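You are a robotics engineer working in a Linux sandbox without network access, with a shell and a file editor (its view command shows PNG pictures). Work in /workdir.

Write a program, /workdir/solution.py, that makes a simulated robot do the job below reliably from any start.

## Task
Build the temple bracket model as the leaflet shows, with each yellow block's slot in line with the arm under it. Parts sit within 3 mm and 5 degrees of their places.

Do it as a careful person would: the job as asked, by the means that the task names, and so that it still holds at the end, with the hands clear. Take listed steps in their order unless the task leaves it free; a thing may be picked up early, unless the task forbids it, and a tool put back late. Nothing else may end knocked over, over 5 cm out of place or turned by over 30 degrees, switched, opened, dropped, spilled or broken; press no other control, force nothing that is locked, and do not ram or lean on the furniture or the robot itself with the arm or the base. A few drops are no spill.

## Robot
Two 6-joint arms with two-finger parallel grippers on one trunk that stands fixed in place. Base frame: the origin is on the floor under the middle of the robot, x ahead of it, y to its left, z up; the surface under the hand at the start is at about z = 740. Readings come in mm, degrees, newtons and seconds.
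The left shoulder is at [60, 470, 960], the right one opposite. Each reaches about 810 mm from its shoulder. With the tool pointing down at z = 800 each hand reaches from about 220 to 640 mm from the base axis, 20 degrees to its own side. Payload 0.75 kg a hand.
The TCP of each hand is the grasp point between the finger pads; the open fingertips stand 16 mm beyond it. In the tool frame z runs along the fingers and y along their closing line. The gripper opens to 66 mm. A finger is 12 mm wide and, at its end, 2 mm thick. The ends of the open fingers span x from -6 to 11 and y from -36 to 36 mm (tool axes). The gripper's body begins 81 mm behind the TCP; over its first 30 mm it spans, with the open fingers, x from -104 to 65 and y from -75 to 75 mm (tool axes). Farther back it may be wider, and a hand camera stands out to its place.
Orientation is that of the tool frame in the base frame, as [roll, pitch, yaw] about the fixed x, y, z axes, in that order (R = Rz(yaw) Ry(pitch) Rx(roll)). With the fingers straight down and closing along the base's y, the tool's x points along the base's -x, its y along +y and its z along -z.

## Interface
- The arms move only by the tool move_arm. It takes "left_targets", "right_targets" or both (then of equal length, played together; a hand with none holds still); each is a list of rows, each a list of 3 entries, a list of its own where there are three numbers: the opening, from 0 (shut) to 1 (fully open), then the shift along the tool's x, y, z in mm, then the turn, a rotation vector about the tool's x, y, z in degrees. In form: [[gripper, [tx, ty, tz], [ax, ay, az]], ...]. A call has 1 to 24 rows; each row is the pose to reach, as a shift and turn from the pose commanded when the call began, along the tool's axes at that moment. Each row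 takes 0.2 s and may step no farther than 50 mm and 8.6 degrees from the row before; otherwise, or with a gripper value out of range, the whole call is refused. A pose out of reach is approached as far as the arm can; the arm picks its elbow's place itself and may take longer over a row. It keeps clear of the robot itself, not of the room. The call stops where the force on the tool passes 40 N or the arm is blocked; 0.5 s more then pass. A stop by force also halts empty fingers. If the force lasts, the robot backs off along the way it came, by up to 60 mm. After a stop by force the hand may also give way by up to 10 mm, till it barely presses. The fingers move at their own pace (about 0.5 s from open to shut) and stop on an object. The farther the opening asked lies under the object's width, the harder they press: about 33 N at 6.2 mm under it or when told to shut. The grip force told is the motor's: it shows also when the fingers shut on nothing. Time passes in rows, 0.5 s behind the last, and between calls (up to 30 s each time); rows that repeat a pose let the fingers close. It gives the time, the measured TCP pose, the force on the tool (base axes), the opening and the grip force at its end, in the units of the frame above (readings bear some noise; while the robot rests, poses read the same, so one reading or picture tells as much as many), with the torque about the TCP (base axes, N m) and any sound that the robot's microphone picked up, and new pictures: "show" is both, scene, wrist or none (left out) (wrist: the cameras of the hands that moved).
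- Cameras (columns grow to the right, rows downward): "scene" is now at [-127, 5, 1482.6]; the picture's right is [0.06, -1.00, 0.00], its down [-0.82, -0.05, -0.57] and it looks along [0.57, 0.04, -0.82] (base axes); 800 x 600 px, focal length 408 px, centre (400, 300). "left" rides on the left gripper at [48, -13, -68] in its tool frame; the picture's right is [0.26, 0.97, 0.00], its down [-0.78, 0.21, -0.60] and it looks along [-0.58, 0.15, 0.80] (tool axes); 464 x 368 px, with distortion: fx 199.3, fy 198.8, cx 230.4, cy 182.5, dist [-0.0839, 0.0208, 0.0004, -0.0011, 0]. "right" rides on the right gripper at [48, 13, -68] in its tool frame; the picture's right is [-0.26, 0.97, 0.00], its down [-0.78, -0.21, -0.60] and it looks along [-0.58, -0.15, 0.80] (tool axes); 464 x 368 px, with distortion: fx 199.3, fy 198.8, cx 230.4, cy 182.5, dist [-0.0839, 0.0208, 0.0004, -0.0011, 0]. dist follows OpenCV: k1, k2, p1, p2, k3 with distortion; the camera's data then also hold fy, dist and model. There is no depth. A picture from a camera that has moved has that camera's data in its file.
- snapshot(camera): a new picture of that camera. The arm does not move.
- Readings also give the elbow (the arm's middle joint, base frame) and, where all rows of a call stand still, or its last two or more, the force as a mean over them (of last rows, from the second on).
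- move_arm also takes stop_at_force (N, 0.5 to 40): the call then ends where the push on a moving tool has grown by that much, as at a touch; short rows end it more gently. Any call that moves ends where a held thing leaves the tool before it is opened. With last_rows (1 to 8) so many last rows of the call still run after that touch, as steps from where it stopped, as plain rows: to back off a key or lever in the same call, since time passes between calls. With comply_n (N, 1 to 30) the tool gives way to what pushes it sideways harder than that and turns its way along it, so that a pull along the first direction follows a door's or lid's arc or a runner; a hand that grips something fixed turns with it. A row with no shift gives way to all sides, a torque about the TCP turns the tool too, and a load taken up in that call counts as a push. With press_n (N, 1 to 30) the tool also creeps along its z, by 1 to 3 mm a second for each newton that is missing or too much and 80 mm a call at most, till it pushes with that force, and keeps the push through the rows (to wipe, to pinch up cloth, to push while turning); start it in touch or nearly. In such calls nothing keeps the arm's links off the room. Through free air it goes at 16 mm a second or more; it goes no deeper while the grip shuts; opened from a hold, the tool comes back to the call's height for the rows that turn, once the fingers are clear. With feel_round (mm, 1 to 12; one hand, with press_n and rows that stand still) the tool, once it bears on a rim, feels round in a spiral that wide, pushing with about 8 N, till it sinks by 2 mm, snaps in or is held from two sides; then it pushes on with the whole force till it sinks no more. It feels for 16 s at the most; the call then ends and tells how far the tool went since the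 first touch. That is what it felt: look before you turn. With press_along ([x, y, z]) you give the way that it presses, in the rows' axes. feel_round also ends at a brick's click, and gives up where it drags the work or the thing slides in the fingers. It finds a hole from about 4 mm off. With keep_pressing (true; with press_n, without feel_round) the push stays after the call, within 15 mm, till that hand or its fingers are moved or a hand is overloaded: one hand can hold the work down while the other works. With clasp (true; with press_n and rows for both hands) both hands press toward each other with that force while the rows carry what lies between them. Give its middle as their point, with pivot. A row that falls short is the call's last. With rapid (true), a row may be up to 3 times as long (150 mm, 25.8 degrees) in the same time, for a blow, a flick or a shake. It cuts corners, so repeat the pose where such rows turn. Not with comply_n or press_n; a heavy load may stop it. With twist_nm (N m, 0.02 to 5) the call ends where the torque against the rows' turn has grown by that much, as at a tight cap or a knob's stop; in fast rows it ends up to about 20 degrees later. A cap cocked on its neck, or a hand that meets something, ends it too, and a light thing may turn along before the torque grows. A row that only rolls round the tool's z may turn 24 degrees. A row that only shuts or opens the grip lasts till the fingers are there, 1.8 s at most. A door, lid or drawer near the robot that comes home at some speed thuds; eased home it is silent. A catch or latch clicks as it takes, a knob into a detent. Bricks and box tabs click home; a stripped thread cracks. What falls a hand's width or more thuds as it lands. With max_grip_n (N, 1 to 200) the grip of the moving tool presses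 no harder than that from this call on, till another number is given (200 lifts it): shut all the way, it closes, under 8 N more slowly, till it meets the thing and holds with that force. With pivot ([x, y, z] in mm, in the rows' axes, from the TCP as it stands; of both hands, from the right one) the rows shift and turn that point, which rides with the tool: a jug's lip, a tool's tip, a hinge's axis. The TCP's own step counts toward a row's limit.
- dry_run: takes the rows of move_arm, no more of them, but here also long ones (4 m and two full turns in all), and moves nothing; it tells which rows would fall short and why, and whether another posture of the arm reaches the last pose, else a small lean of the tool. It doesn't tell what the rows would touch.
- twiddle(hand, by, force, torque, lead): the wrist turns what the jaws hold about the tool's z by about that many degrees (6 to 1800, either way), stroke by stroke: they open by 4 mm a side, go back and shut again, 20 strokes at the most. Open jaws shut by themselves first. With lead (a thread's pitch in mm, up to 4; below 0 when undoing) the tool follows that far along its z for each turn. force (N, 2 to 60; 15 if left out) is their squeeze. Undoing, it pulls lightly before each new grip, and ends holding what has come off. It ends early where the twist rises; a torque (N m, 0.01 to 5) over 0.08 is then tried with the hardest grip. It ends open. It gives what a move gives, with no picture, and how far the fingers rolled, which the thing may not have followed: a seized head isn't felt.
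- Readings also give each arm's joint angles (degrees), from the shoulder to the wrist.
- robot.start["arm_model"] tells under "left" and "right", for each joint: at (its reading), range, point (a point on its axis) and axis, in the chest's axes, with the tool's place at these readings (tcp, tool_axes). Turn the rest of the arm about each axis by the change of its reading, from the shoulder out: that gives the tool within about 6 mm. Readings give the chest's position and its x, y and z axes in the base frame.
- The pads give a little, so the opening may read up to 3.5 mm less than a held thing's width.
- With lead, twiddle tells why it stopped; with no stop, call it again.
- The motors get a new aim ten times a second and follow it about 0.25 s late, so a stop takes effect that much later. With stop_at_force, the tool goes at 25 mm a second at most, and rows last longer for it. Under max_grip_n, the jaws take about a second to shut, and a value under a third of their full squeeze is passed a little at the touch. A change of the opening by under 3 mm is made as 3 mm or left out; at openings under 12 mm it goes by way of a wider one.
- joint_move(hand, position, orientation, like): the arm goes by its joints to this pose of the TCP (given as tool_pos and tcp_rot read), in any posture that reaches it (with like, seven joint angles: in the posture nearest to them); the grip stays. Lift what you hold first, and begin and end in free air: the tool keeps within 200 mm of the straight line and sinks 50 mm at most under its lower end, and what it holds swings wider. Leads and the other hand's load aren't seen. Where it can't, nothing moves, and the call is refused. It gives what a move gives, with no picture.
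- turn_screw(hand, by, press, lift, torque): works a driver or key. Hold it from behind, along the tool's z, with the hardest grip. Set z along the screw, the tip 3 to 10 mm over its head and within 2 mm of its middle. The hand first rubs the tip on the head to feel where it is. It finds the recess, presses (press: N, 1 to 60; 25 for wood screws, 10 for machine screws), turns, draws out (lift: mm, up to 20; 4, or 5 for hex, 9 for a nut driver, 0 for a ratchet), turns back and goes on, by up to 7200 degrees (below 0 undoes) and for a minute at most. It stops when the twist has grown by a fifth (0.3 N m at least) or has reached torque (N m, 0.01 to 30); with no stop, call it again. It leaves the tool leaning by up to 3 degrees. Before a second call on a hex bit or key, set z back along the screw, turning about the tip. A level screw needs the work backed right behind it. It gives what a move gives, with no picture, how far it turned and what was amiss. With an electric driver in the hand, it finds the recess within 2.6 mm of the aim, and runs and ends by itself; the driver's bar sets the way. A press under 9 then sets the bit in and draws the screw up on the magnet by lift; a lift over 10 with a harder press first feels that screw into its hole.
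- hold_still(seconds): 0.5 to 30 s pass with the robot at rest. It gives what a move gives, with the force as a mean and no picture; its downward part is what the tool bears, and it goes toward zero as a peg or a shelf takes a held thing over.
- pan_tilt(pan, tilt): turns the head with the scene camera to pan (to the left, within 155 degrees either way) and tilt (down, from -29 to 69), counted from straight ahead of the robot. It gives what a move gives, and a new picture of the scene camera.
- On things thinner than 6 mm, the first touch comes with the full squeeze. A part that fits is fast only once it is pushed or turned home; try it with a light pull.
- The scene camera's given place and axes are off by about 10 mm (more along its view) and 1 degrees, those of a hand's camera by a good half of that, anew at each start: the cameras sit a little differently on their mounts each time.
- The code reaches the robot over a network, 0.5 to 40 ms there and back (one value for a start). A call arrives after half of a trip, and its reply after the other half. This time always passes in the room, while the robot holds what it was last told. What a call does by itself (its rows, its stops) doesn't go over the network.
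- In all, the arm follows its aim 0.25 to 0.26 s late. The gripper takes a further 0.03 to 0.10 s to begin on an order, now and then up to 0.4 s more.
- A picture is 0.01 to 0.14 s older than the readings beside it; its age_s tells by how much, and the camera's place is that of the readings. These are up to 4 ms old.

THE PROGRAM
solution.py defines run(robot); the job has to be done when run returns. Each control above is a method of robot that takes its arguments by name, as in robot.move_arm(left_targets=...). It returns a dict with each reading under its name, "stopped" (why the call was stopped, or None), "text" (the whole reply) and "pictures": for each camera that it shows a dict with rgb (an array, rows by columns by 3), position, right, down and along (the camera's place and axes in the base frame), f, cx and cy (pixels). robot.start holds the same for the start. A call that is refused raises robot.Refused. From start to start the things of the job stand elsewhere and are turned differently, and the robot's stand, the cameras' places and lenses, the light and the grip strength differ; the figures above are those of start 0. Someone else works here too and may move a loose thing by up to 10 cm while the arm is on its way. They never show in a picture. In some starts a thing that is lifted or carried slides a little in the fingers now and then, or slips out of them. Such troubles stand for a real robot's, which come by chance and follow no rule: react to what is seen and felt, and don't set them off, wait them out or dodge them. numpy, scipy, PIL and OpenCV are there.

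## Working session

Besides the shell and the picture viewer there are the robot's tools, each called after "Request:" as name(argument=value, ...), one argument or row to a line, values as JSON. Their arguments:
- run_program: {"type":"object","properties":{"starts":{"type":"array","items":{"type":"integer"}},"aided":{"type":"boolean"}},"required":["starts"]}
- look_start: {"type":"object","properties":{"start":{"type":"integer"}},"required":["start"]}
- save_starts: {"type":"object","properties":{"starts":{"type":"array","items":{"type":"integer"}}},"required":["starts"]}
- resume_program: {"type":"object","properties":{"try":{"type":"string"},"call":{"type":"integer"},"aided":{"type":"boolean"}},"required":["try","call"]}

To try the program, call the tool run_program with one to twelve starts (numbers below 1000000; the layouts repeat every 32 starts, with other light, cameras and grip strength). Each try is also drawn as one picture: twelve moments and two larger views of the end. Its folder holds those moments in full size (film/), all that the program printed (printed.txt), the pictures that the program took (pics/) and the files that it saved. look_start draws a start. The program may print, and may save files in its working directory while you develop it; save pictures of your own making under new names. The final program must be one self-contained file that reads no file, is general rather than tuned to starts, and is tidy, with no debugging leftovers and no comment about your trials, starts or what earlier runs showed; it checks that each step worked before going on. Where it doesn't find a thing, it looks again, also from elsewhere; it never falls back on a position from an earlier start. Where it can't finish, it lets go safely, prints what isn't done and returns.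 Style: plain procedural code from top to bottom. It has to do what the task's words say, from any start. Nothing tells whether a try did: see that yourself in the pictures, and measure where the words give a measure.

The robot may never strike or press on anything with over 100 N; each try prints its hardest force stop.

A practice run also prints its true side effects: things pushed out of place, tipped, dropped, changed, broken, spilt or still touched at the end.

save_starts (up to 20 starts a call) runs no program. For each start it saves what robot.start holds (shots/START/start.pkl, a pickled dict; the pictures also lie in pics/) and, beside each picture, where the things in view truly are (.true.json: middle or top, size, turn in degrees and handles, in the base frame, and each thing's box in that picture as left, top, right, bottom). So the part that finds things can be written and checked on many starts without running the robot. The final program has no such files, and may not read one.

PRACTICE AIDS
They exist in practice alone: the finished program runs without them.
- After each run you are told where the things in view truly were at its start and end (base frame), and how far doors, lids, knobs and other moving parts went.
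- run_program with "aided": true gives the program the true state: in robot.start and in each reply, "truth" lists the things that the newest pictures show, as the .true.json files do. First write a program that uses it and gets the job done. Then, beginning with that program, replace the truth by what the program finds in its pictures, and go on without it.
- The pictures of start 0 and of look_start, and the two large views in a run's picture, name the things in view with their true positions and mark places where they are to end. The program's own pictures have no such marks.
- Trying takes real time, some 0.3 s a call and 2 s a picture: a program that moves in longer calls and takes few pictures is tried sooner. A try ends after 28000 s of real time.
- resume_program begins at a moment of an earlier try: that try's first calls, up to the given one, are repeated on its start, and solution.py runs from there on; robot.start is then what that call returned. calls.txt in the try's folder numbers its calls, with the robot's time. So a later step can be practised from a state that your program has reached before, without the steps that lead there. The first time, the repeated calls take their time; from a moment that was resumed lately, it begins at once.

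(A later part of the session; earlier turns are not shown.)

```bash
cd /workdir && cat src/p2.py src/p3.py
```

```text
# ---------------------------------------------------------------- moving the hands

ARM_PLAY = np.array([2.5, 1.5, 1.5, 2.5, 2.5, 3, 25, 25, 4])
TOOL_PLAY = np.array([1.5, 1.5, 1.5, 0.6, 0.6, 0.6])
JERK = np.array([0.09, 0.17, 0.2, 0.05, 0.05, 0.25])
FULL_OPENING = 66.0


class Setback(Exception):
    """A step didn't go as planned."""


def read_tool(reply, hand):
    return pose(reply[hand + '_tool_pos'],
                Rotation.from_euler('xyz', reply[hand + '_tcp_rot'], degrees=True).as_matrix())


def enter_hand(hand, start):
    WORLD[hand] = dict(shoulder=np.array([60, 470 if hand == 'left' else -470, 960]), on=None,
                       error=np.zeros(15), offset=np.zeros(15), doubt=np.diag(np.r_[ARM_PLAY, TOOL_PLAY] ** 2),
                       mount=inverse(read_tool(start, hand)) @ given_camera(start['pictures'][hand]),
                       width=start[hand + '_grip_width'], opening=FULL_OPENING, command=None, known=False,
                       lag=np.zeros((2, 6)))
    WORLD[hand]['joints'] = backward(hand, read_tool(start, hand))


def take_readings(reply):
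    """The farther an arm has moved, the less is known of its errors."""
    for hand in HANDS:
        state = WORLD[hand]
        joints = backward(hand, read_tool(reply, hand))
        kept = np.exp(-length(joints - state['joints']) / 25)
        fade = np.r_[np.ones(9), np.full(6, kept)]
        state.update(joints=joints, width=reply[hand + '_grip_width'], error=state['error'] * fade,
                     doubt=state['doubt'] * np.outer(fade, fade)
                     + np.diag((1 - kept ** 2) * np.r_[0.1 * ARM_PLAY[:6], 0, 0, 0, TOOL_PLAY] ** 2))


def between(start, end, shift, turn):
    """Poses on the straight way to `end`, at most `shift` and `turn` apart."""
    step = as_vector(inverse(start) @ end)
    count = int(max(length(step[:3]) / shift, length(step[3:]) / turn)) + 1
    return [start @ as_pose(step * k / count) for k in range(1, count + 1)]


def command_for(hand, joints, way):
    """The command that leaves the joints at these readings, when each turns up (1), down (-1) or not at all (0)."""
    reach = length(forearm_pose(hand, joints)[:2, 3] - WORLD[hand]['shoulder'][:2])
    up, down = WORLD[hand]['lag'] + [(-0.27, reach / 1150, 0.12, -0.1, -0.05, -0.3),
                                     (0.27, reach / 243, 0.95, 0.15, 0.15, 0.25)]
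    return forward(hand, joints - (up + down) / 2 - way * (up - down) / 2)


def follow(robot, hand, route, free=True):
    """Runs an arm through a list of joint readings. In free air, what it falls short by tells its lag."""
    state = WORLD[hand]
    if state['command'] is None:
        state['command'] = command_for(hand, state['joints'], 0)
        take_readings(robot.joint_move(
            hand=hand, position=state['command'][:3, 3].tolist(),
            orientation=Rotation.from_matrix(state['command'][:3, :3]).as_euler('xyz', degrees=True).tolist()))
    commands, at, way = [state['command']], state['joints'], np.zeros(6)
    for joints in route:
        turns = abs(joints - at) > JERK / 2
        at, way = np.where(turns, joints, at), np.where(turns, np.sign(joints - at), way)
        commands += between(commands[-1], command_for(hand, at, way), 45, 7)
    for first in range(1, len(commands), 16):
        send(robot, hand, commands[first:first + 16])
    if free:
        state['lag'] += 0.3 * np.array([way > 0, way < 0]) * (state['joints'] - at).clip(-0.6, 0.6)


def send(robot, hand, commands):
    state = WORLD[hand]
    steps = [as_vector(inverse(state['command']) @ command) for command in commands]
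    rows = [[state['opening'] / FULL_OPENING, step[:3].tolist(), step[3:].tolist()] for step in steps]
    reply = robot.move_arm(**{hand + '_targets': rows})
    take_readings(reply)
    state['command'] = None if reply['stopped'] else commands[-1]
    if reply['stopped']:
        raise Setback(f'the {hand} arm was stopped ({reply["stopped"]})')
    for name in held_by(hand):
        if state['width'] < GRIP_WIDTHS[WORLD[name]['kind']] - 8:
            raise Setback(f'the {name} left the fingers')


def set_fingers(robot, hand, opening):
    WORLD[hand]['opening'] = min(opening, FULL_OPENING)
    send(robot, hand, [WORLD[hand]['command']] * 3)


def glide(robot, hand, T):
    follow(robot, hand, [joints_for(hand, step) for step in between(pose_of(hand), T, 10, 4)])


def offset_from(T, goal):
    """The shift and the turn that take T to the goal, in the base's axes."""
    return np.r_[goal[:3, 3] - T[:3, 3], as_vector(goal @ inverse(T))[3:]]


def nudge(robot, name, goal, slack, free=True):
    """Makes a small move of a hand or of the part in it. `slack` is the error that is bearable: sideways, in
    height and in angle. Joints start with a jerk, so only those turn whose help is worth it."""
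    hand = lineage(name)[-1]
    T, joints, scale = pose_of(name), WORLD[hand]['joints'], np.repeat(slack, (2, 1, 3))
    carried = inverse(pose_of(hand)) @ T
    effect = np.array([offset_from(T, true_tool(hand, joints + 0.1 * unit) @ carried) / 0.1 / scale
                       for unit in np.eye(6)]).T
    wanted = offset_from(T, goal) / scale
    options = []
    for used in itertools.product((0, 1), repeat=6):
        turns = np.linalg.solve((effect * used).T @ (effect * used) + 0.05 * np.eye(6), (effect * used).T @ wanted)
        options.append((((effect @ turns - wanted) ** 2).sum() + ((effect * used * JERK) ** 2).sum(), turns))
    follow(robot, hand, [joints + min(options, key=lambda option: option[0])[1]], free)


def within(T, goal, slack):
    off = offset_from(T, goal)
    return (np.array([length(off[:2]), abs(off[2]), length(off[3:])]) < slack).all()


def settle(robot, name, goal, slack, tries=8):
    """Brings a hand, or the part in it, close to the goal by the arm's readings."""
    hand = lineage(name)[-1]
    if not within(pose_of(name), goal, (8, 10, 5)):
        glide(robot, hand, goal @ inverse(pose_of(name)) @ pose_of(hand))
    for _ in range(tries):
        if within(pose_of(name), goal, slack):
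            break
        nudge(robot, name, goal, slack)


def pulled_in(hand, T):
    """T, drawn level toward the shoulder as far as the arm's length asks."""
    wrist = apply(T, (0, 0, -WRIST)) - WORLD[hand]['shoulder']
    excess = max(0, length(wrist[:2]) - np.sqrt(max(590 ** 2 - wrist[2] ** 2, 0)))
    return pose(np.r_[-excess * wrist[:2] / length(wrist[:2]), 0]) @ T


def route_through(hand, stations):
    """Joint readings along the stations, close enough together for the hand to move 25 mm at most."""
    route = [WORLD[hand]['joints']]
    for station in stations:
        start, end = route[-1], joints_for(hand, station)
        count = int(max(length(end - start) / 6, length(station[:3, 3] - true_tool(hand, start)[:3, 3]) / 22)) + 1
        route += [start + (end - start) * k / count for k in range(1, count + 1)]
    return route[1:]


def travel(robot, hand, goal):
    """Takes the hand and its load to `goal` by the lowest way that keeps clear of everything."""
    def room_at(T):
        load = [(shape, T @ inverse(start) @ where) for shape, where in bodies_of(held_by(hand))]
        return gap(hand_bodies(hand, T, max(WORLD[hand]['width'], WORLD[hand]['opening'])) + load, obstacles, 30)

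    def shortfall(route):
        worst = 0
        for joints in route:
            T = true_tool(hand, joints)
            wanted = min(30, *(room + 0.25 * length(T[:3, 3] - end[:3, 3]) - 3 for end, room in ends))
            worst = max(worst, wanted - room_at(T))
        return worst

    start = pose_of(hand)
    obstacles = bodies_of(name for name in things() if name not in held_by(hand)) + hand_bodies(other_hand(hand))
    ends = [(T, room_at(T)) for T in (start, goal)]
    top = max(start[2, 3], goal[2, 3])
    ways = [[goal]]
    for level in top + np.array([0, 40, 80, 130, 190, 250]):
        up, over = (pulled_in(hand, raised(T, level - T[2, 3])) for T in (start, goal))
        back = [pose((-90, 0, 0)) @ T for T in (start, up, over, goal)]
        ways += [[up, over, goal], [up, back[1], back[2], over, goal], back + [goal]]
    best = (12, None)
    for stations in ways:
        if all(strain(hand, station) < np.inf for station in stations[:-1]):
            route = route_through(hand, stations)
            best = min(best, (shortfall(route), route), key=lambda entry: entry[0])
            if best[0] == 0:
                break
    if best[1] is None:
        raise Setback(f'the {hand} hand has no free way')
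    follow(robot, hand, best[1])


def park(robot, hand):
    goal = pose((230, WORLD[hand]['shoulder'][1], 1010)) @ DOWN
    if length(pose_of(hand)[:3, 3] - goal[:3, 3]) > 40:
        travel(robot, hand, goal)


# ---------------------------------------------------------------- finding things

def find_patch(picture, depth, width, yaws, rim_behind):
    """The front edge's middle of the grey rectangle on the table that stands out best, and how well it does."""
    step, rim = 3, 9
    kernel = np.pad(np.ones((depth // step, width // step), 'f4'), ((rim, rim * rim_behind), (rim, rim)))
    kernel = kernel / kernel.sum() - (1 - kernel) / (1 - kernel).sum()
    grid = np.stack(np.meshgrid(np.arange(-360, 360, step), np.arange(-700, 700, step), 0, indexing='ij'), -1)[:, :, 0]
    found = []
    for yaw in yaws:
        frame = pose((540, 0, TABLE + 3), (0, 0, yaw))
        pixels = project(picture, apply(inverse(camera_of(picture)) @ frame, grid))
        fit = cv2.matchTemplate(sample(picture['matches'][COLOURS.index('grey')], pixels), kernel, cv2.TM_CCORR)
        row, column = np.unravel_index(fit.argmax(), fit.shape)
        found.append((fit.max(), frame @ pose(grid[row + rim, column + rim] + (-1.5, width / 2 - 1.5, -3))))
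    return max(found, key=lambda entry: entry[0])


def unexplained(picture, colour):
    """For each pixel: 1 where it has the colour and no known thing accounts for it, -1 where it speaks against one."""
    match = picture['matches'][COLOURS.index(colour)]
    covered, claimed = np.zeros((2,) + match.shape, 'u1')
    for shape, T in seen_bodies(picture):
        if shape is not SHAPES['table'] and apply(T, shape['middle'])[2] > -40:
            mask = silhouette(picture, shape, T)
            covered |= mask
            claimed |= mask * (shape['colour'] in (colour, None))
    claimed = cv2.dilate(claimed, np.ones((7, 7)))
    return np.where(match > 0.5, 1.0 - claimed, covered - 1.0).astype('f4')


def blobs(picture, evidence, farthest=1500):
    """The places on the table where unexplained colour is seen, each with its area in square mm."""
    count, _, stats, middles = cv2.connectedComponentsWithStats((evidence > 0).astype('u1'))
    found = []
    for pixel, area in zip(middles[1:], stats[1:, cv2.CC_STAT_AREA]):
        if area >= 12:
            spot = on_level(picture, pixel, TABLE + 12)
            distance = apply(inverse(camera_of(picture)), spot)[2]
            area = area * (distance / picture['f']) ** 2
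            if 190 < spot[0] < 830 and abs(spot[1]) < 620 and 0 < distance < farthest and area > 120:
                found.append((spot, area))
    return sorted(found, key=lambda entry: -entry[1])


def cover(picture, evidence, shape, T):
    """Slides a shape over the table to where it covers most of the evidence. Gives the share covered, too."""
    to_camera = inverse(camera_of(picture))
    for reach in (22, 8):
        middle = apply(to_camera @ T, shape['middle'])
        margin = int(np.clip(reach * picture['f'] / max(middle[2], 1), 2, 50))
        mask = silhouette(picture, shape, to_camera @ T)
        x, y, w, h = cv2.boundingRect(mask)
        if not w:
            return 0, 0, T
        window = np.pad(evidence, margin)[y:y + h + 2 * margin, x:x + w + 2 * margin]
        fit = cv2.matchTemplate(window, mask[y:y + h, x:x + w].astype('f4'), cv2.TM_CCORR)
        shift = np.array(np.unravel_index(fit.argmax(), fit.shape))[::-1] - margin
        before = apply(T, shape['middle'])
        T = pose(on_level(picture, project(picture, middle) + shift, before[2]) - before) @ T
    return fit.max(), fit.max() / mask.sum(), T


def likely_poses(picture, evidence, kind, spot, rests):
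    shape, poses = SHAPES[kind], []
    for rest in rests:
        for yaw in np.arange(0, 180 if rest[2, 2] > 0.5 or rest[2, 2] < -0.5 else 360, 15 if shape['radius'] < 50 else 6):
            T = levelled(shape, yawed(yaw) @ rest)
            middle = apply(T, shape['middle'])
            pixel = project(picture, apply(inverse(camera_of(picture)), spot))
            poses.append(cover(picture, evidence, shape, pose(on_level(picture, pixel, middle[2]) - middle) @ T) + (kind,))
    return poses


def missing_kinds(colour):
    known = [WORLD[name]['kind'] for name in things()]
    return [kind for kind, count in PARTS.items() if SHAPES[kind]['colour'] == colour and known.count(kind) < count]


def add_loose(kind, T):
    return add_thing(kind, None, T, table_play(T, 3, 5))


def recognise(picture, poses):
    """Fits the edges of a part, starting from the likeliest poses, and keeps the best fit if it is a good one."""
    tried, fits = [], []
    for _, covered, T, kind in sorted(poses, key=lambda entry: -entry[0]):
        if covered < 0.3 or len(tried) == 8:
            break
        if all(kind != other or length(as_vector(inverse(T) @ U)[3:]) > 20 for other, U in tried):
            tried.append((kind, T))
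            name = add_thing(kind, None, T, table_play(T, 8, 15))
            report = adjust([picture], [name], (5, 3, 3, 2), still=True)[0]
            if agrees(report, name, 0.72):
                fits.append((report[name]['support'] * report[name]['share'], kind, pose_of(name)))
            del WORLD[name]
    if fits:
        _, kind, T = max(fits, key=lambda entry: entry[0])
        return add_loose(kind, levelled(SHAPES[kind], T))


def discover(picture, colours, rests=(np.eye(4),)):
    """Enters the missing parts that the picture shows into the map."""
    for colour in colours:
        passed = []
        while missing_kinds(colour):
            evidence = unexplained(picture, colour)
            spots = [spot for spot, _ in blobs(picture, evidence, 300 if picture['camera'] in HANDS else 1500)
                     if all(length(spot - other) > 3 for other in passed)]
            if not spots:
                break
            passed.append(spots[0])
            poses = [entry for kind in missing_kinds(colour)
                     for entry in likely_poses(picture, evidence, kind, spots[0], rests)]
            if picture['camera'] in HANDS:
                recognise(picture, poses)
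            else:
                _, covered, T, kind = max(poses, key=lambda entry: entry[0])
                if covered > 0.4:
                    add_loose(kind, T)


def calibrate(picture):
    """Finds how a hand's camera truly sits, from where it shows the open fingertips."""
    hand = picture['camera']
    name = add_thing('fingertips', hand, np.eye(4), (5, 5, 5, 0.6, 0.6, 0.6), 'fingertips')
    report = adjust([picture], [name], (6, 12, 8, 5, 3, 2), [name], still=True)[0]
    offset = WORLD.pop(name)['offset']
    if agrees(report, name):
        WORLD[hand]['mount'] = inverse(as_pose(offset)) @ WORLD[hand]['mount']
    return agrees(report, name)


def viewpoints(hands, spot, distance):
    """Free poses from which a hand's camera shows the spot, the easiest first."""
    obstacles = bodies_of(things())
    views = []
    for hand, heading, tilt in itertools.product(hands, range(-100, 101, 20), (0, 15, 30, 45)):
        T = pose(spot, (0, 0, heading)) @ pitched(-tilt) @ DOWN @ pose((0, 0, -distance))
        views.append((strain(hand, T) + (tilt / 50) ** 2, hand, T))
    for cost, hand, T in sorted(views, key=lambda view: view[0]):
        if cost < np.inf and gap(hand_bodies(hand, T, FULL_OPENING), obstacles, 35) >= 35:
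            yield hand, T


def view(robot, hands, spot, attempt=0, distance=130):
    """Looks at a spot with a hand camera; each further attempt comes from another side."""
    chosen = []
    for hand, T in viewpoints(hands, spot, distance):
        if all(hand != other or length(as_vector(inverse(T) @ U)[3:]) > 35 for other, U in chosen):
            chosen.append((hand, T))
        if len(chosen) > attempt:
            break
    if not chosen:
        raise Setback('no hand can look at a place')
    hand, T = chosen[attempt % len(chosen)]
    park(robot, other_hand(hand))
    WORLD[hand]['opening'] = FULL_OPENING
    travel(robot, hand, T)
    return snapshot(robot, hand)


def overview(robot, attempt=0):
    for hand in HANDS:
        park(robot, hand)
    reply = robot.pan_tilt(pan=(0, 12, -12)[attempt % 3], tilt=(50, 46, 54)[attempt % 3])
    take_readings(reply)
    return prepared(reply['pictures']['scene'], 'scene')


def find_fixtures(robot):
    """Finds the leaflet, the base, and the column in its holder."""
    for attempt in range(3):
        picture = overview(robot, attempt)
        leaflet_fit, leaflet = find_patch(picture, 81, 426, range(-44, 45, 2), False)
        base_fit, base = find_patch(picture, 114, 111, [0], True)
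        discover(picture, ['red'])
        if leaflet_fit > 0.55 and base_fit > 0.55 and not missing_kinds('red'):
            add_thing('leaflet', None, leaflet, np.zeros(6), 'leaflet')
            add_thing('base', None, base @ pose((53, 0, 0)), np.zeros(6), 'base')
            x, y = WORLD.pop('column 1')['home'][:2, 3]
            add_thing('holder', None, pose((x - 5, y, TABLE)), (6, 6, 0.1, 0.1, 0.1, 8), 'holder')
            add_thing('column', 'holder', pose((0, 0, HOLDER_TOP - COLUMN_FOOT)), SEAT_PLAY['column'])
            discover(picture, ['blue', 'green', 'orange'])
            return
    raise Setback('the leaflet, the base or the column is not to be seen')


def find_bearings(robot, hand):
    """Learns how the hand's camera sits, and the arm's errors from looks at the base."""
    good = 0
    for attempt in range(6):
        picture = view(robot, [hand], pose_of('base')[:3, 3], attempt, 150)
        if (good or calibrate(picture)) and agrees(explain([picture]), 'base'):
            WORLD[hand]['known'] = True
            good += 1
            if good == 2:
                return
    raise Setback(f'the {hand} camera does not recognise the base')


def find_parts(robot):
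    """Brings the map of the loose parts up to date."""
    for attempt in range(4):
        scene = overview(robot, attempt)
        for name in loose_parts():
            shape = WORLD[name]['shape']
            mask = silhouette(scene, shape, inverse(camera_of(scene)) @ pose_of(name))
            match = cv2.dilate(scene['matches'][COLOURS.index(shape['colour'])], np.ones((7, 7)))
            if match[mask > 0].sum() < 0.6 * mask.sum():
                del WORLD[name]
        discover(scene, ['blue', 'green', 'orange'])
        for colour in COLOURS[:5]:
            visited = []
            while missing_kinds(colour):
                spots = [spot for spot, _ in blobs(scene, unexplained(scene, colour))
                         if all(length(spot - other) > 30 for other in visited)]
                if not spots:
                    break
                visited.append(min(spots, key=lambda spot: length(spot - pose_of('base')[:3, 3])))
                picture = view(robot, HANDS, visited[-1], attempt)
                explain([picture])
                discover(picture, [colour])
        if not any(missing_kinds(colour) for colour in COLOURS[:5]):
            return
```

```bash
cd /workdir && cat src/p4.py src/p5.py
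```

```text
# ---------------------------------------------------------------- choosing grasps

GRIP_WIDTHS = {kind: {'column': 34, 'capital': 48, 'block': 28}.get(kind, 16) for kind in PARTS}
FINGER_ROOM = 6.0


def grasp_styles(kind):
    """Poses of the tool on a part, each with a cost. The fingers close on two of its upright sides."""
    if kind == 'block':
        sites = [(0, 0, 0, 4.5), (0.8, 90, 0, 3.5)]
    elif kind in ('column', 'capital'):
        sites = [(0, 0, 0, 55 if kind == 'column' else 8)]
    else:
        sites = [(abs(along) / 80 + tips / 20, 0, along, tips)
                 for along in (-44, -36, -26, -17, 17, 26, 36, 44) for tips in (5, 10.5)]
    styles = []
    for (cost, heading, along, tips), tilt in itertools.product(sites, (-45, -30, -15, 0, 10, 20, 30, 38, 45, 52)):
        T = pitched(-tilt) @ DOWN
        shift = (along - apply(T, (2.3, 0, 9))[0], 0, tips - apply(T, FINGERTIP)[:, 2].min())
        styles.append((cost + ((tilt - 10) / 50) ** 2, yawed(heading) @ pose(shift) @ T))
    return styles


def symmetries(kind):
    return [yawed(angle) for angle in range(0, 360, 90 if kind in ('column', 'capital') else 180)]


def crowding(hand, T, kind, obstacles):
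    """How close the opened hand comes to other things on its way down to T; infinite where it is too close."""
    fingers, rest = 8, 25
    for height in (0, 18, 40):
        bodies = hand_bodies(hand, raised(T, height), GRIP_WIDTHS[kind] + 2 * FINGER_ROOM)
        fingers = gap(bodies[:2], obstacles, fingers)
        rest = gap(bodies[2:], obstacles + bodies_of(['table']), rest)
        if fingers < 1 or rest < 6 or min(apply(U, FINGERTIP)[:, 2].min() for _, U in bodies[:1]) < TABLE + 2.5:
            return np.inf
    return 3 * (1 - fingers / 8) ** 2 + 2 * (1 - rest / 25) ** 2


def reach_cost(hand, T):
    return max(strain(hand, T), strain(hand, raised(T, 40)))


def holds(hand, part, T, styles):
    """For each grasp style, the cost of holding the part at pose T with it, and the better way round."""
    kind = WORLD[part]['kind']
    obstacles = bodies_of(name for name in things() if name not in (part, 'table'))
    result = []
    for cost, style in styles:
        best = (np.inf, style)
        for grasp in sorted((turn @ style for turn in symmetries(kind)), key=lambda G: reach_cost(hand, T @ G)):
            total = cost / 2 + reach_cost(hand, T @ grasp)
            if total < best[0]:
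                best = min(best, (total + crowding(hand, T @ grasp, kind, obstacles), grasp), key=lambda e: e[0])
        result.append(best)
    return result


def cheapest(options, count):
    return sorted((option for option in options if option[0] < np.inf), key=lambda option: option[0])[:count]


def plan_relay(part, picks, places):
    """A free spot on the table where one hold can leave the part and the other can take it up again."""
    kind, shape = WORLD[part]['kind'], WORLD[part]['shape']
    obstacles = bodies_of(name for name in things() if name not in (part, 'table'))
    x, y = pose_of('base')[:2, 3]
    options = []
    for spot in itertools.product(x + np.arange(-200, 50, 40), y + np.arange(-280, 281, 40), [TABLE]):
        if gap([(shape, pose(spot))], obstacles, 30) < 30:
            continue
        for heading in range(0, 360 // len(symmetries(kind)), 30):
            T = pose(spot, (0, 0, heading))
            down, up = (cheapest([(cost + reach_cost(hand, T @ turn @ grasp), hand, grasp, turn @ grasp)
                                  for cost, hand, grasp in choices for turn in symmetries(kind)], 1)
                        for choices in (picks, places))
            if down and up:
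                options.append((down[0][0] + up[0][0], T, down[0], up[0]))
    checked = []
    for cost, T, down, up in cheapest(options, 400):
        if checked and cost > min(entry[0] for entry in checked):
            break
        if gap([(shape, T)], obstacles, 25) >= 25:
            cost += sum(crowding(hand, T @ grasp, kind, obstacles) for _, hand, _, grasp in (down, up))
            checked.append((cost, down[1], down[2], down[3], T))
    return cheapest(checked, 1)


def plan(candidates, seat):
    """The next carry toward a seat: cost, part, hand, the grasps before and after, and a spot to stop at or None."""
    styles = grasp_styles(WORLD[candidates[0]]['kind'])
    at_seat = {hand: holds(hand, candidates[0], seat, styles) for hand in HANDS}
    places = cheapest([(cost, hand, grasp) for hand in HANDS for cost, grasp in at_seat[hand]], 4)
    for part in candidates:
        at_part = {hand: holds(hand, part, pose_of(part), styles) for hand in HANDS}
        plans = cheapest([(taken[0] + left[0], hand, taken[1], left[1], None)
                          for hand in HANDS for taken, left in zip(at_part[hand], at_seat[hand])], 1)
        picks = cheapest([(cost, hand, grasp) for hand in HANDS for cost, grasp in at_part[hand]], 3)
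        if picks and places and not (plans and plans[0][0] < picks[0][0] + places[0][0] + 1.5):
            plans += [(cost + 1.5, *rest) for cost, *rest in plan_relay(part, picks, places)]
        if plans:
            return (part,) + tuple(cheapest(plans, 1)[0])
    raise Setback('no grasp is free')


# ---------------------------------------------------------------- building

SEAT_PLAY = {kind: {'column': (0.3, 0.3, 0.7, 0.4, 0.4, 1.2), 'capital': (0.3, 0.3, 0.7, 0.5, 0.5, 1.5),
                    'block': (0.3, 0.3, 0.3, 0.7, 0.7, 3)}.get(kind, (1.2, 0.4, 0.4, 0.5, 0.6, 0.7)) for kind in PARTS}


def leaflet_steps():
    """Name, kind, carrier, pose on the carrier, and the depth by which the part sinks into its joint."""
    steps = [('the column', 'column', 'base', pose((0, 0, BASE_TOP - COLUMN_FOOT)), 17),
             ('the capital', 'capital', 'the column', pose((0, 0, COLUMN_TOP)), 11)]
    below = None
    for size, half in ARM_HALVES.items():
        for colour, heading in (('blue', 90), ('green', 0)):
            if below:
                joint = f'the {below} {colour}', pose((0, 0, 30)), 8 if colour == 'blue' else 10
            else:
                joint = 'the capital', pose((0, 0, 17), (0, 0, heading)), 12
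            steps.append((f'the {size} {colour}', f'{size} {colour}', *joint))
        for end, colour, side in (('far', 'green', 1), ('right', 'blue', -1), ('left', 'blue', 1), ('near', 'green', -1)):
            steps.append((f'the {end} block on the {size} {colour}', 'block', f'the {size} {colour}',
                          pose((side * (half - 12), 0, 20)), 6))
        below = size
    return steps


def move_in_map(part, on, T, play, name=None):
    """Enters a part anew: at pose T, carried by `on`."""
    kind = WORLD.pop(part)['kind']
    return add_thing(kind, on, inverse(pose_of(on)) @ T, play, name)


def pick(robot, hand, part, grasp, relabelled):
    """Takes a part with the given grasp and lifts it; from then on that grasp counts as `relabelled`."""
    kind = WORLD[part]['kind']
    width = GRIP_WIDTHS[kind]
    clear = min(WORLD[part]['shape']['high'][2] - apply(grasp, FINGERTIP)[:, 2].min(), 36) + 6
    park(robot, other_hand(hand))
    WORLD[hand]['opening'] = min(width + 2 * FINGER_ROOM, FULL_OPENING)
    travel(robot, hand, raised(pose_of(part) @ grasp, clear + 25))
    for height, slack in ((clear, (1.5, 4, 2)), (1.5, (1.5, 3, 2))):
        if not agrees(look(robot, [hand], part)[1], part):
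            raise Setback(f'the {part} is not where it was')
        settle(robot, hand, raised(pose_of(part) @ grasp, height), slack)
    look(robot, [hand])
    settle(robot, hand, raised(pose_of(part) @ grasp, 0.5), (1.3, 1.7, 1.5))
    set_fingers(robot, hand, 0)
    if not width - 4.5 < WORLD[hand]['width'] < width + 2:
        raise Setback(f'the fingers did not close on the {part}')
    in_hand = aligned(inverse(pose_of(hand)) @ pose_of(part) @ grasp @ inverse(relabelled), 1)
    in_hand[1, 3] -= apply(in_hand, relabelled[:3, 3])[1]
    closing = abs(in_hand[1, :3])
    part = move_in_map(part, hand, pose_of(hand) @ in_hand, np.r_[1.5 - 1.1 * closing, 1 + 2 * closing])
    glide(robot, hand, raised(pose_of(hand), 35))
    if not agrees(look(robot, [hand])[1], part, 0.5):
        raise Setback(f'the {part} is not seen in the fingers')
    return part


def tool_for(part, T):
    """The tool's pose that brings a held part to T."""
    return T @ inverse(WORLD[part]['home'])


def release(robot, hand, part, on, T, play, name=None):
    width = GRIP_WIDTHS[WORLD[part]['kind']]
    part = move_in_map(part, on, T, play, name)
    set_fingers(robot, hand, width + 2 * FINGER_ROOM)
    glide(robot, hand, raised(pose_of(hand), 38))
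    return part


def set_down(robot, hand, part, T):
    """Leaves a held part on the table at pose T."""
    travel(robot, hand, raised(tool_for(part, T), 30))
    look(robot, [hand])
    settle(robot, part, raised(T, 6), (3, 3, 2))
    for push in range(5):
        if pose_of(part)[2, 3] < T[2, 3] + 1.5:
            break
        nudge(robot, part, raised(T, -push), (3, 1, 2), free=False)
    T = levelled(WORLD[part]['shape'], pose_of(part))
    part = release(robot, hand, part, None, T, table_play(T, 3, 5))
    look(robot, [hand], part)


def misfit(part, seat):
    """How far a part is off its seat: sideways at its joints, in height, and in angle."""
    span = max(0, WORLD[part]['shape']['high'][0] - 30)
    off = inverse(seat) @ pose_of(part)
    shifts = apply(off, [(span, 0, 0), (-span, 0, 0)]) - [(span, 0, 0), (-span, 0, 0)]
    return abs(shifts[:, :2]).max(), off[2, 3], length(as_vector(off)[3:])


def insert(robot, hand, part, carrier, home, depth):
    """Lines a held part up over its joint and lowers it in, looking after each move."""
    hover = 24 if 'green' in WORLD[part]['kind'] else depth + 4
    tilt = 0.45 + 40 / WORLD[part]['shape']['radius']
    travel(robot, hand, raised(tool_for(part, pose_of(carrier) @ home), hover + 18))
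    rest, push = None, 0
    for _ in range(30):
        if not agrees(look(robot, [hand])[1], part, 0.5):
            raise Setback(f'the {part} is not seen in the fingers')
        seat = pose_of(carrier) @ home
        side, height, angle = misfit(part, seat)
        rest = seat if rest is None or height > depth + 1.5 else rest
        level = pose_of(part)[2, 3] - rest[2, 3]
        entered = height < depth - 1.5
        lined_up = side < 1.8 if entered else side < 1.1 and angle < 1.5 * tilt and height < hover + 4
        if lined_up and height < 3:
            settle(robot, part, raised(rest, level), (0.8, 3, tilt), 3)
            return
        if lined_up and height - level < 2 + entered and push < 7:
            aim = max(1 if entered else depth - 3, level - 9)
            nudge(robot, part, raised(rest, aim - push), (0.7, 1.5, tilt), free=False)
            push += 1.5 * (pose_of(part)[2, 3] > rest[2, 3] + level - 1)
        else:
            push = 0
            settle(robot, part, raised(rest, hover if height > hover - 6 else depth + 4), (0.8, 2.5, tilt))
    raise Setback(f'the {part} does not go into its joint')


def seated(robot, hand, name):
    """Whether a part that was just let go sits in its place. If not, the map shows it as it lies."""
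    thing = WORLD[name]
    play, thing['doubt'] = thing['doubt'], np.diag(np.square([3, 3, 4, 8, 8, 8.0]))
    if not agrees(look(robot, [hand], name)[1], name):
        raise Setback(f'{name} is not seen in its place')
    side, height, angle = misfit(name, pose_of(thing['on']) @ thing['home'])
    if side < 1.3 and abs(height) < 2 and angle < 4:
        thing['doubt'] = play
        return True
    return False


def build_step(robot, name, kind, carrier, home, depth):
    for _ in range(6):
        seat = pose_of(carrier) @ home
        spare = [name] if name in WORLD else sorted(
            (n for n in things() if WORLD[n]['kind'] == kind and 'base' not in lineage(n)),
            key=lambda n: length(pose_of(n)[:2, 3] - pose_of('base')[:2, 3]) * (n != WORLD['table'].get('relayed')))
        if not spare:
            raise Setback(f'no {kind} was found')
        part, _, hand, grasp, relabelled, spot = plan(spare, seat)
        part = pick(robot, hand, part, grasp, relabelled)
        if spot is not None:
            set_down(robot, hand, part, spot)
            WORLD['table']['relayed'] = list(WORLD)[-1]
            continue
        insert(robot, hand, part, carrier, home, depth)
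        release(robot, hand, part, carrier, pose_of(carrier) @ home, SEAT_PLAY[kind], name)
        if seated(robot, hand, name):
            return
    raise Setback(f'{name} does not stay in its place')


def recover(robot):
    for hand in HANDS:
        if pose_of(hand)[0, 3] > 260:
            glide(robot, hand, pulled_in(hand, raised(pose_of(hand), 40)))
        for part in held_by(hand):
            del WORLD[part]
    find_parts(robot)


def run(robot):
    WORLD.clear()
    for hand in HANDS:
        enter_hand(hand, robot.start)
    add_thing('table', None, pose((0, 0, TABLE)), np.zeros(6), 'table')
    find_fixtures(robot)
    for hand in HANDS:
        find_bearings(robot, hand)
    find_parts(robot)
    for step in leaflet_steps():
        for _ in range(4):
            try:
                build_step(robot, *step)
                break
            except Setback as setback:
                print(f'{step[0]}: {setback}')
                recover(robot)
        else:
            break
    for hand in HANDS:
        park(robot, hand)
```

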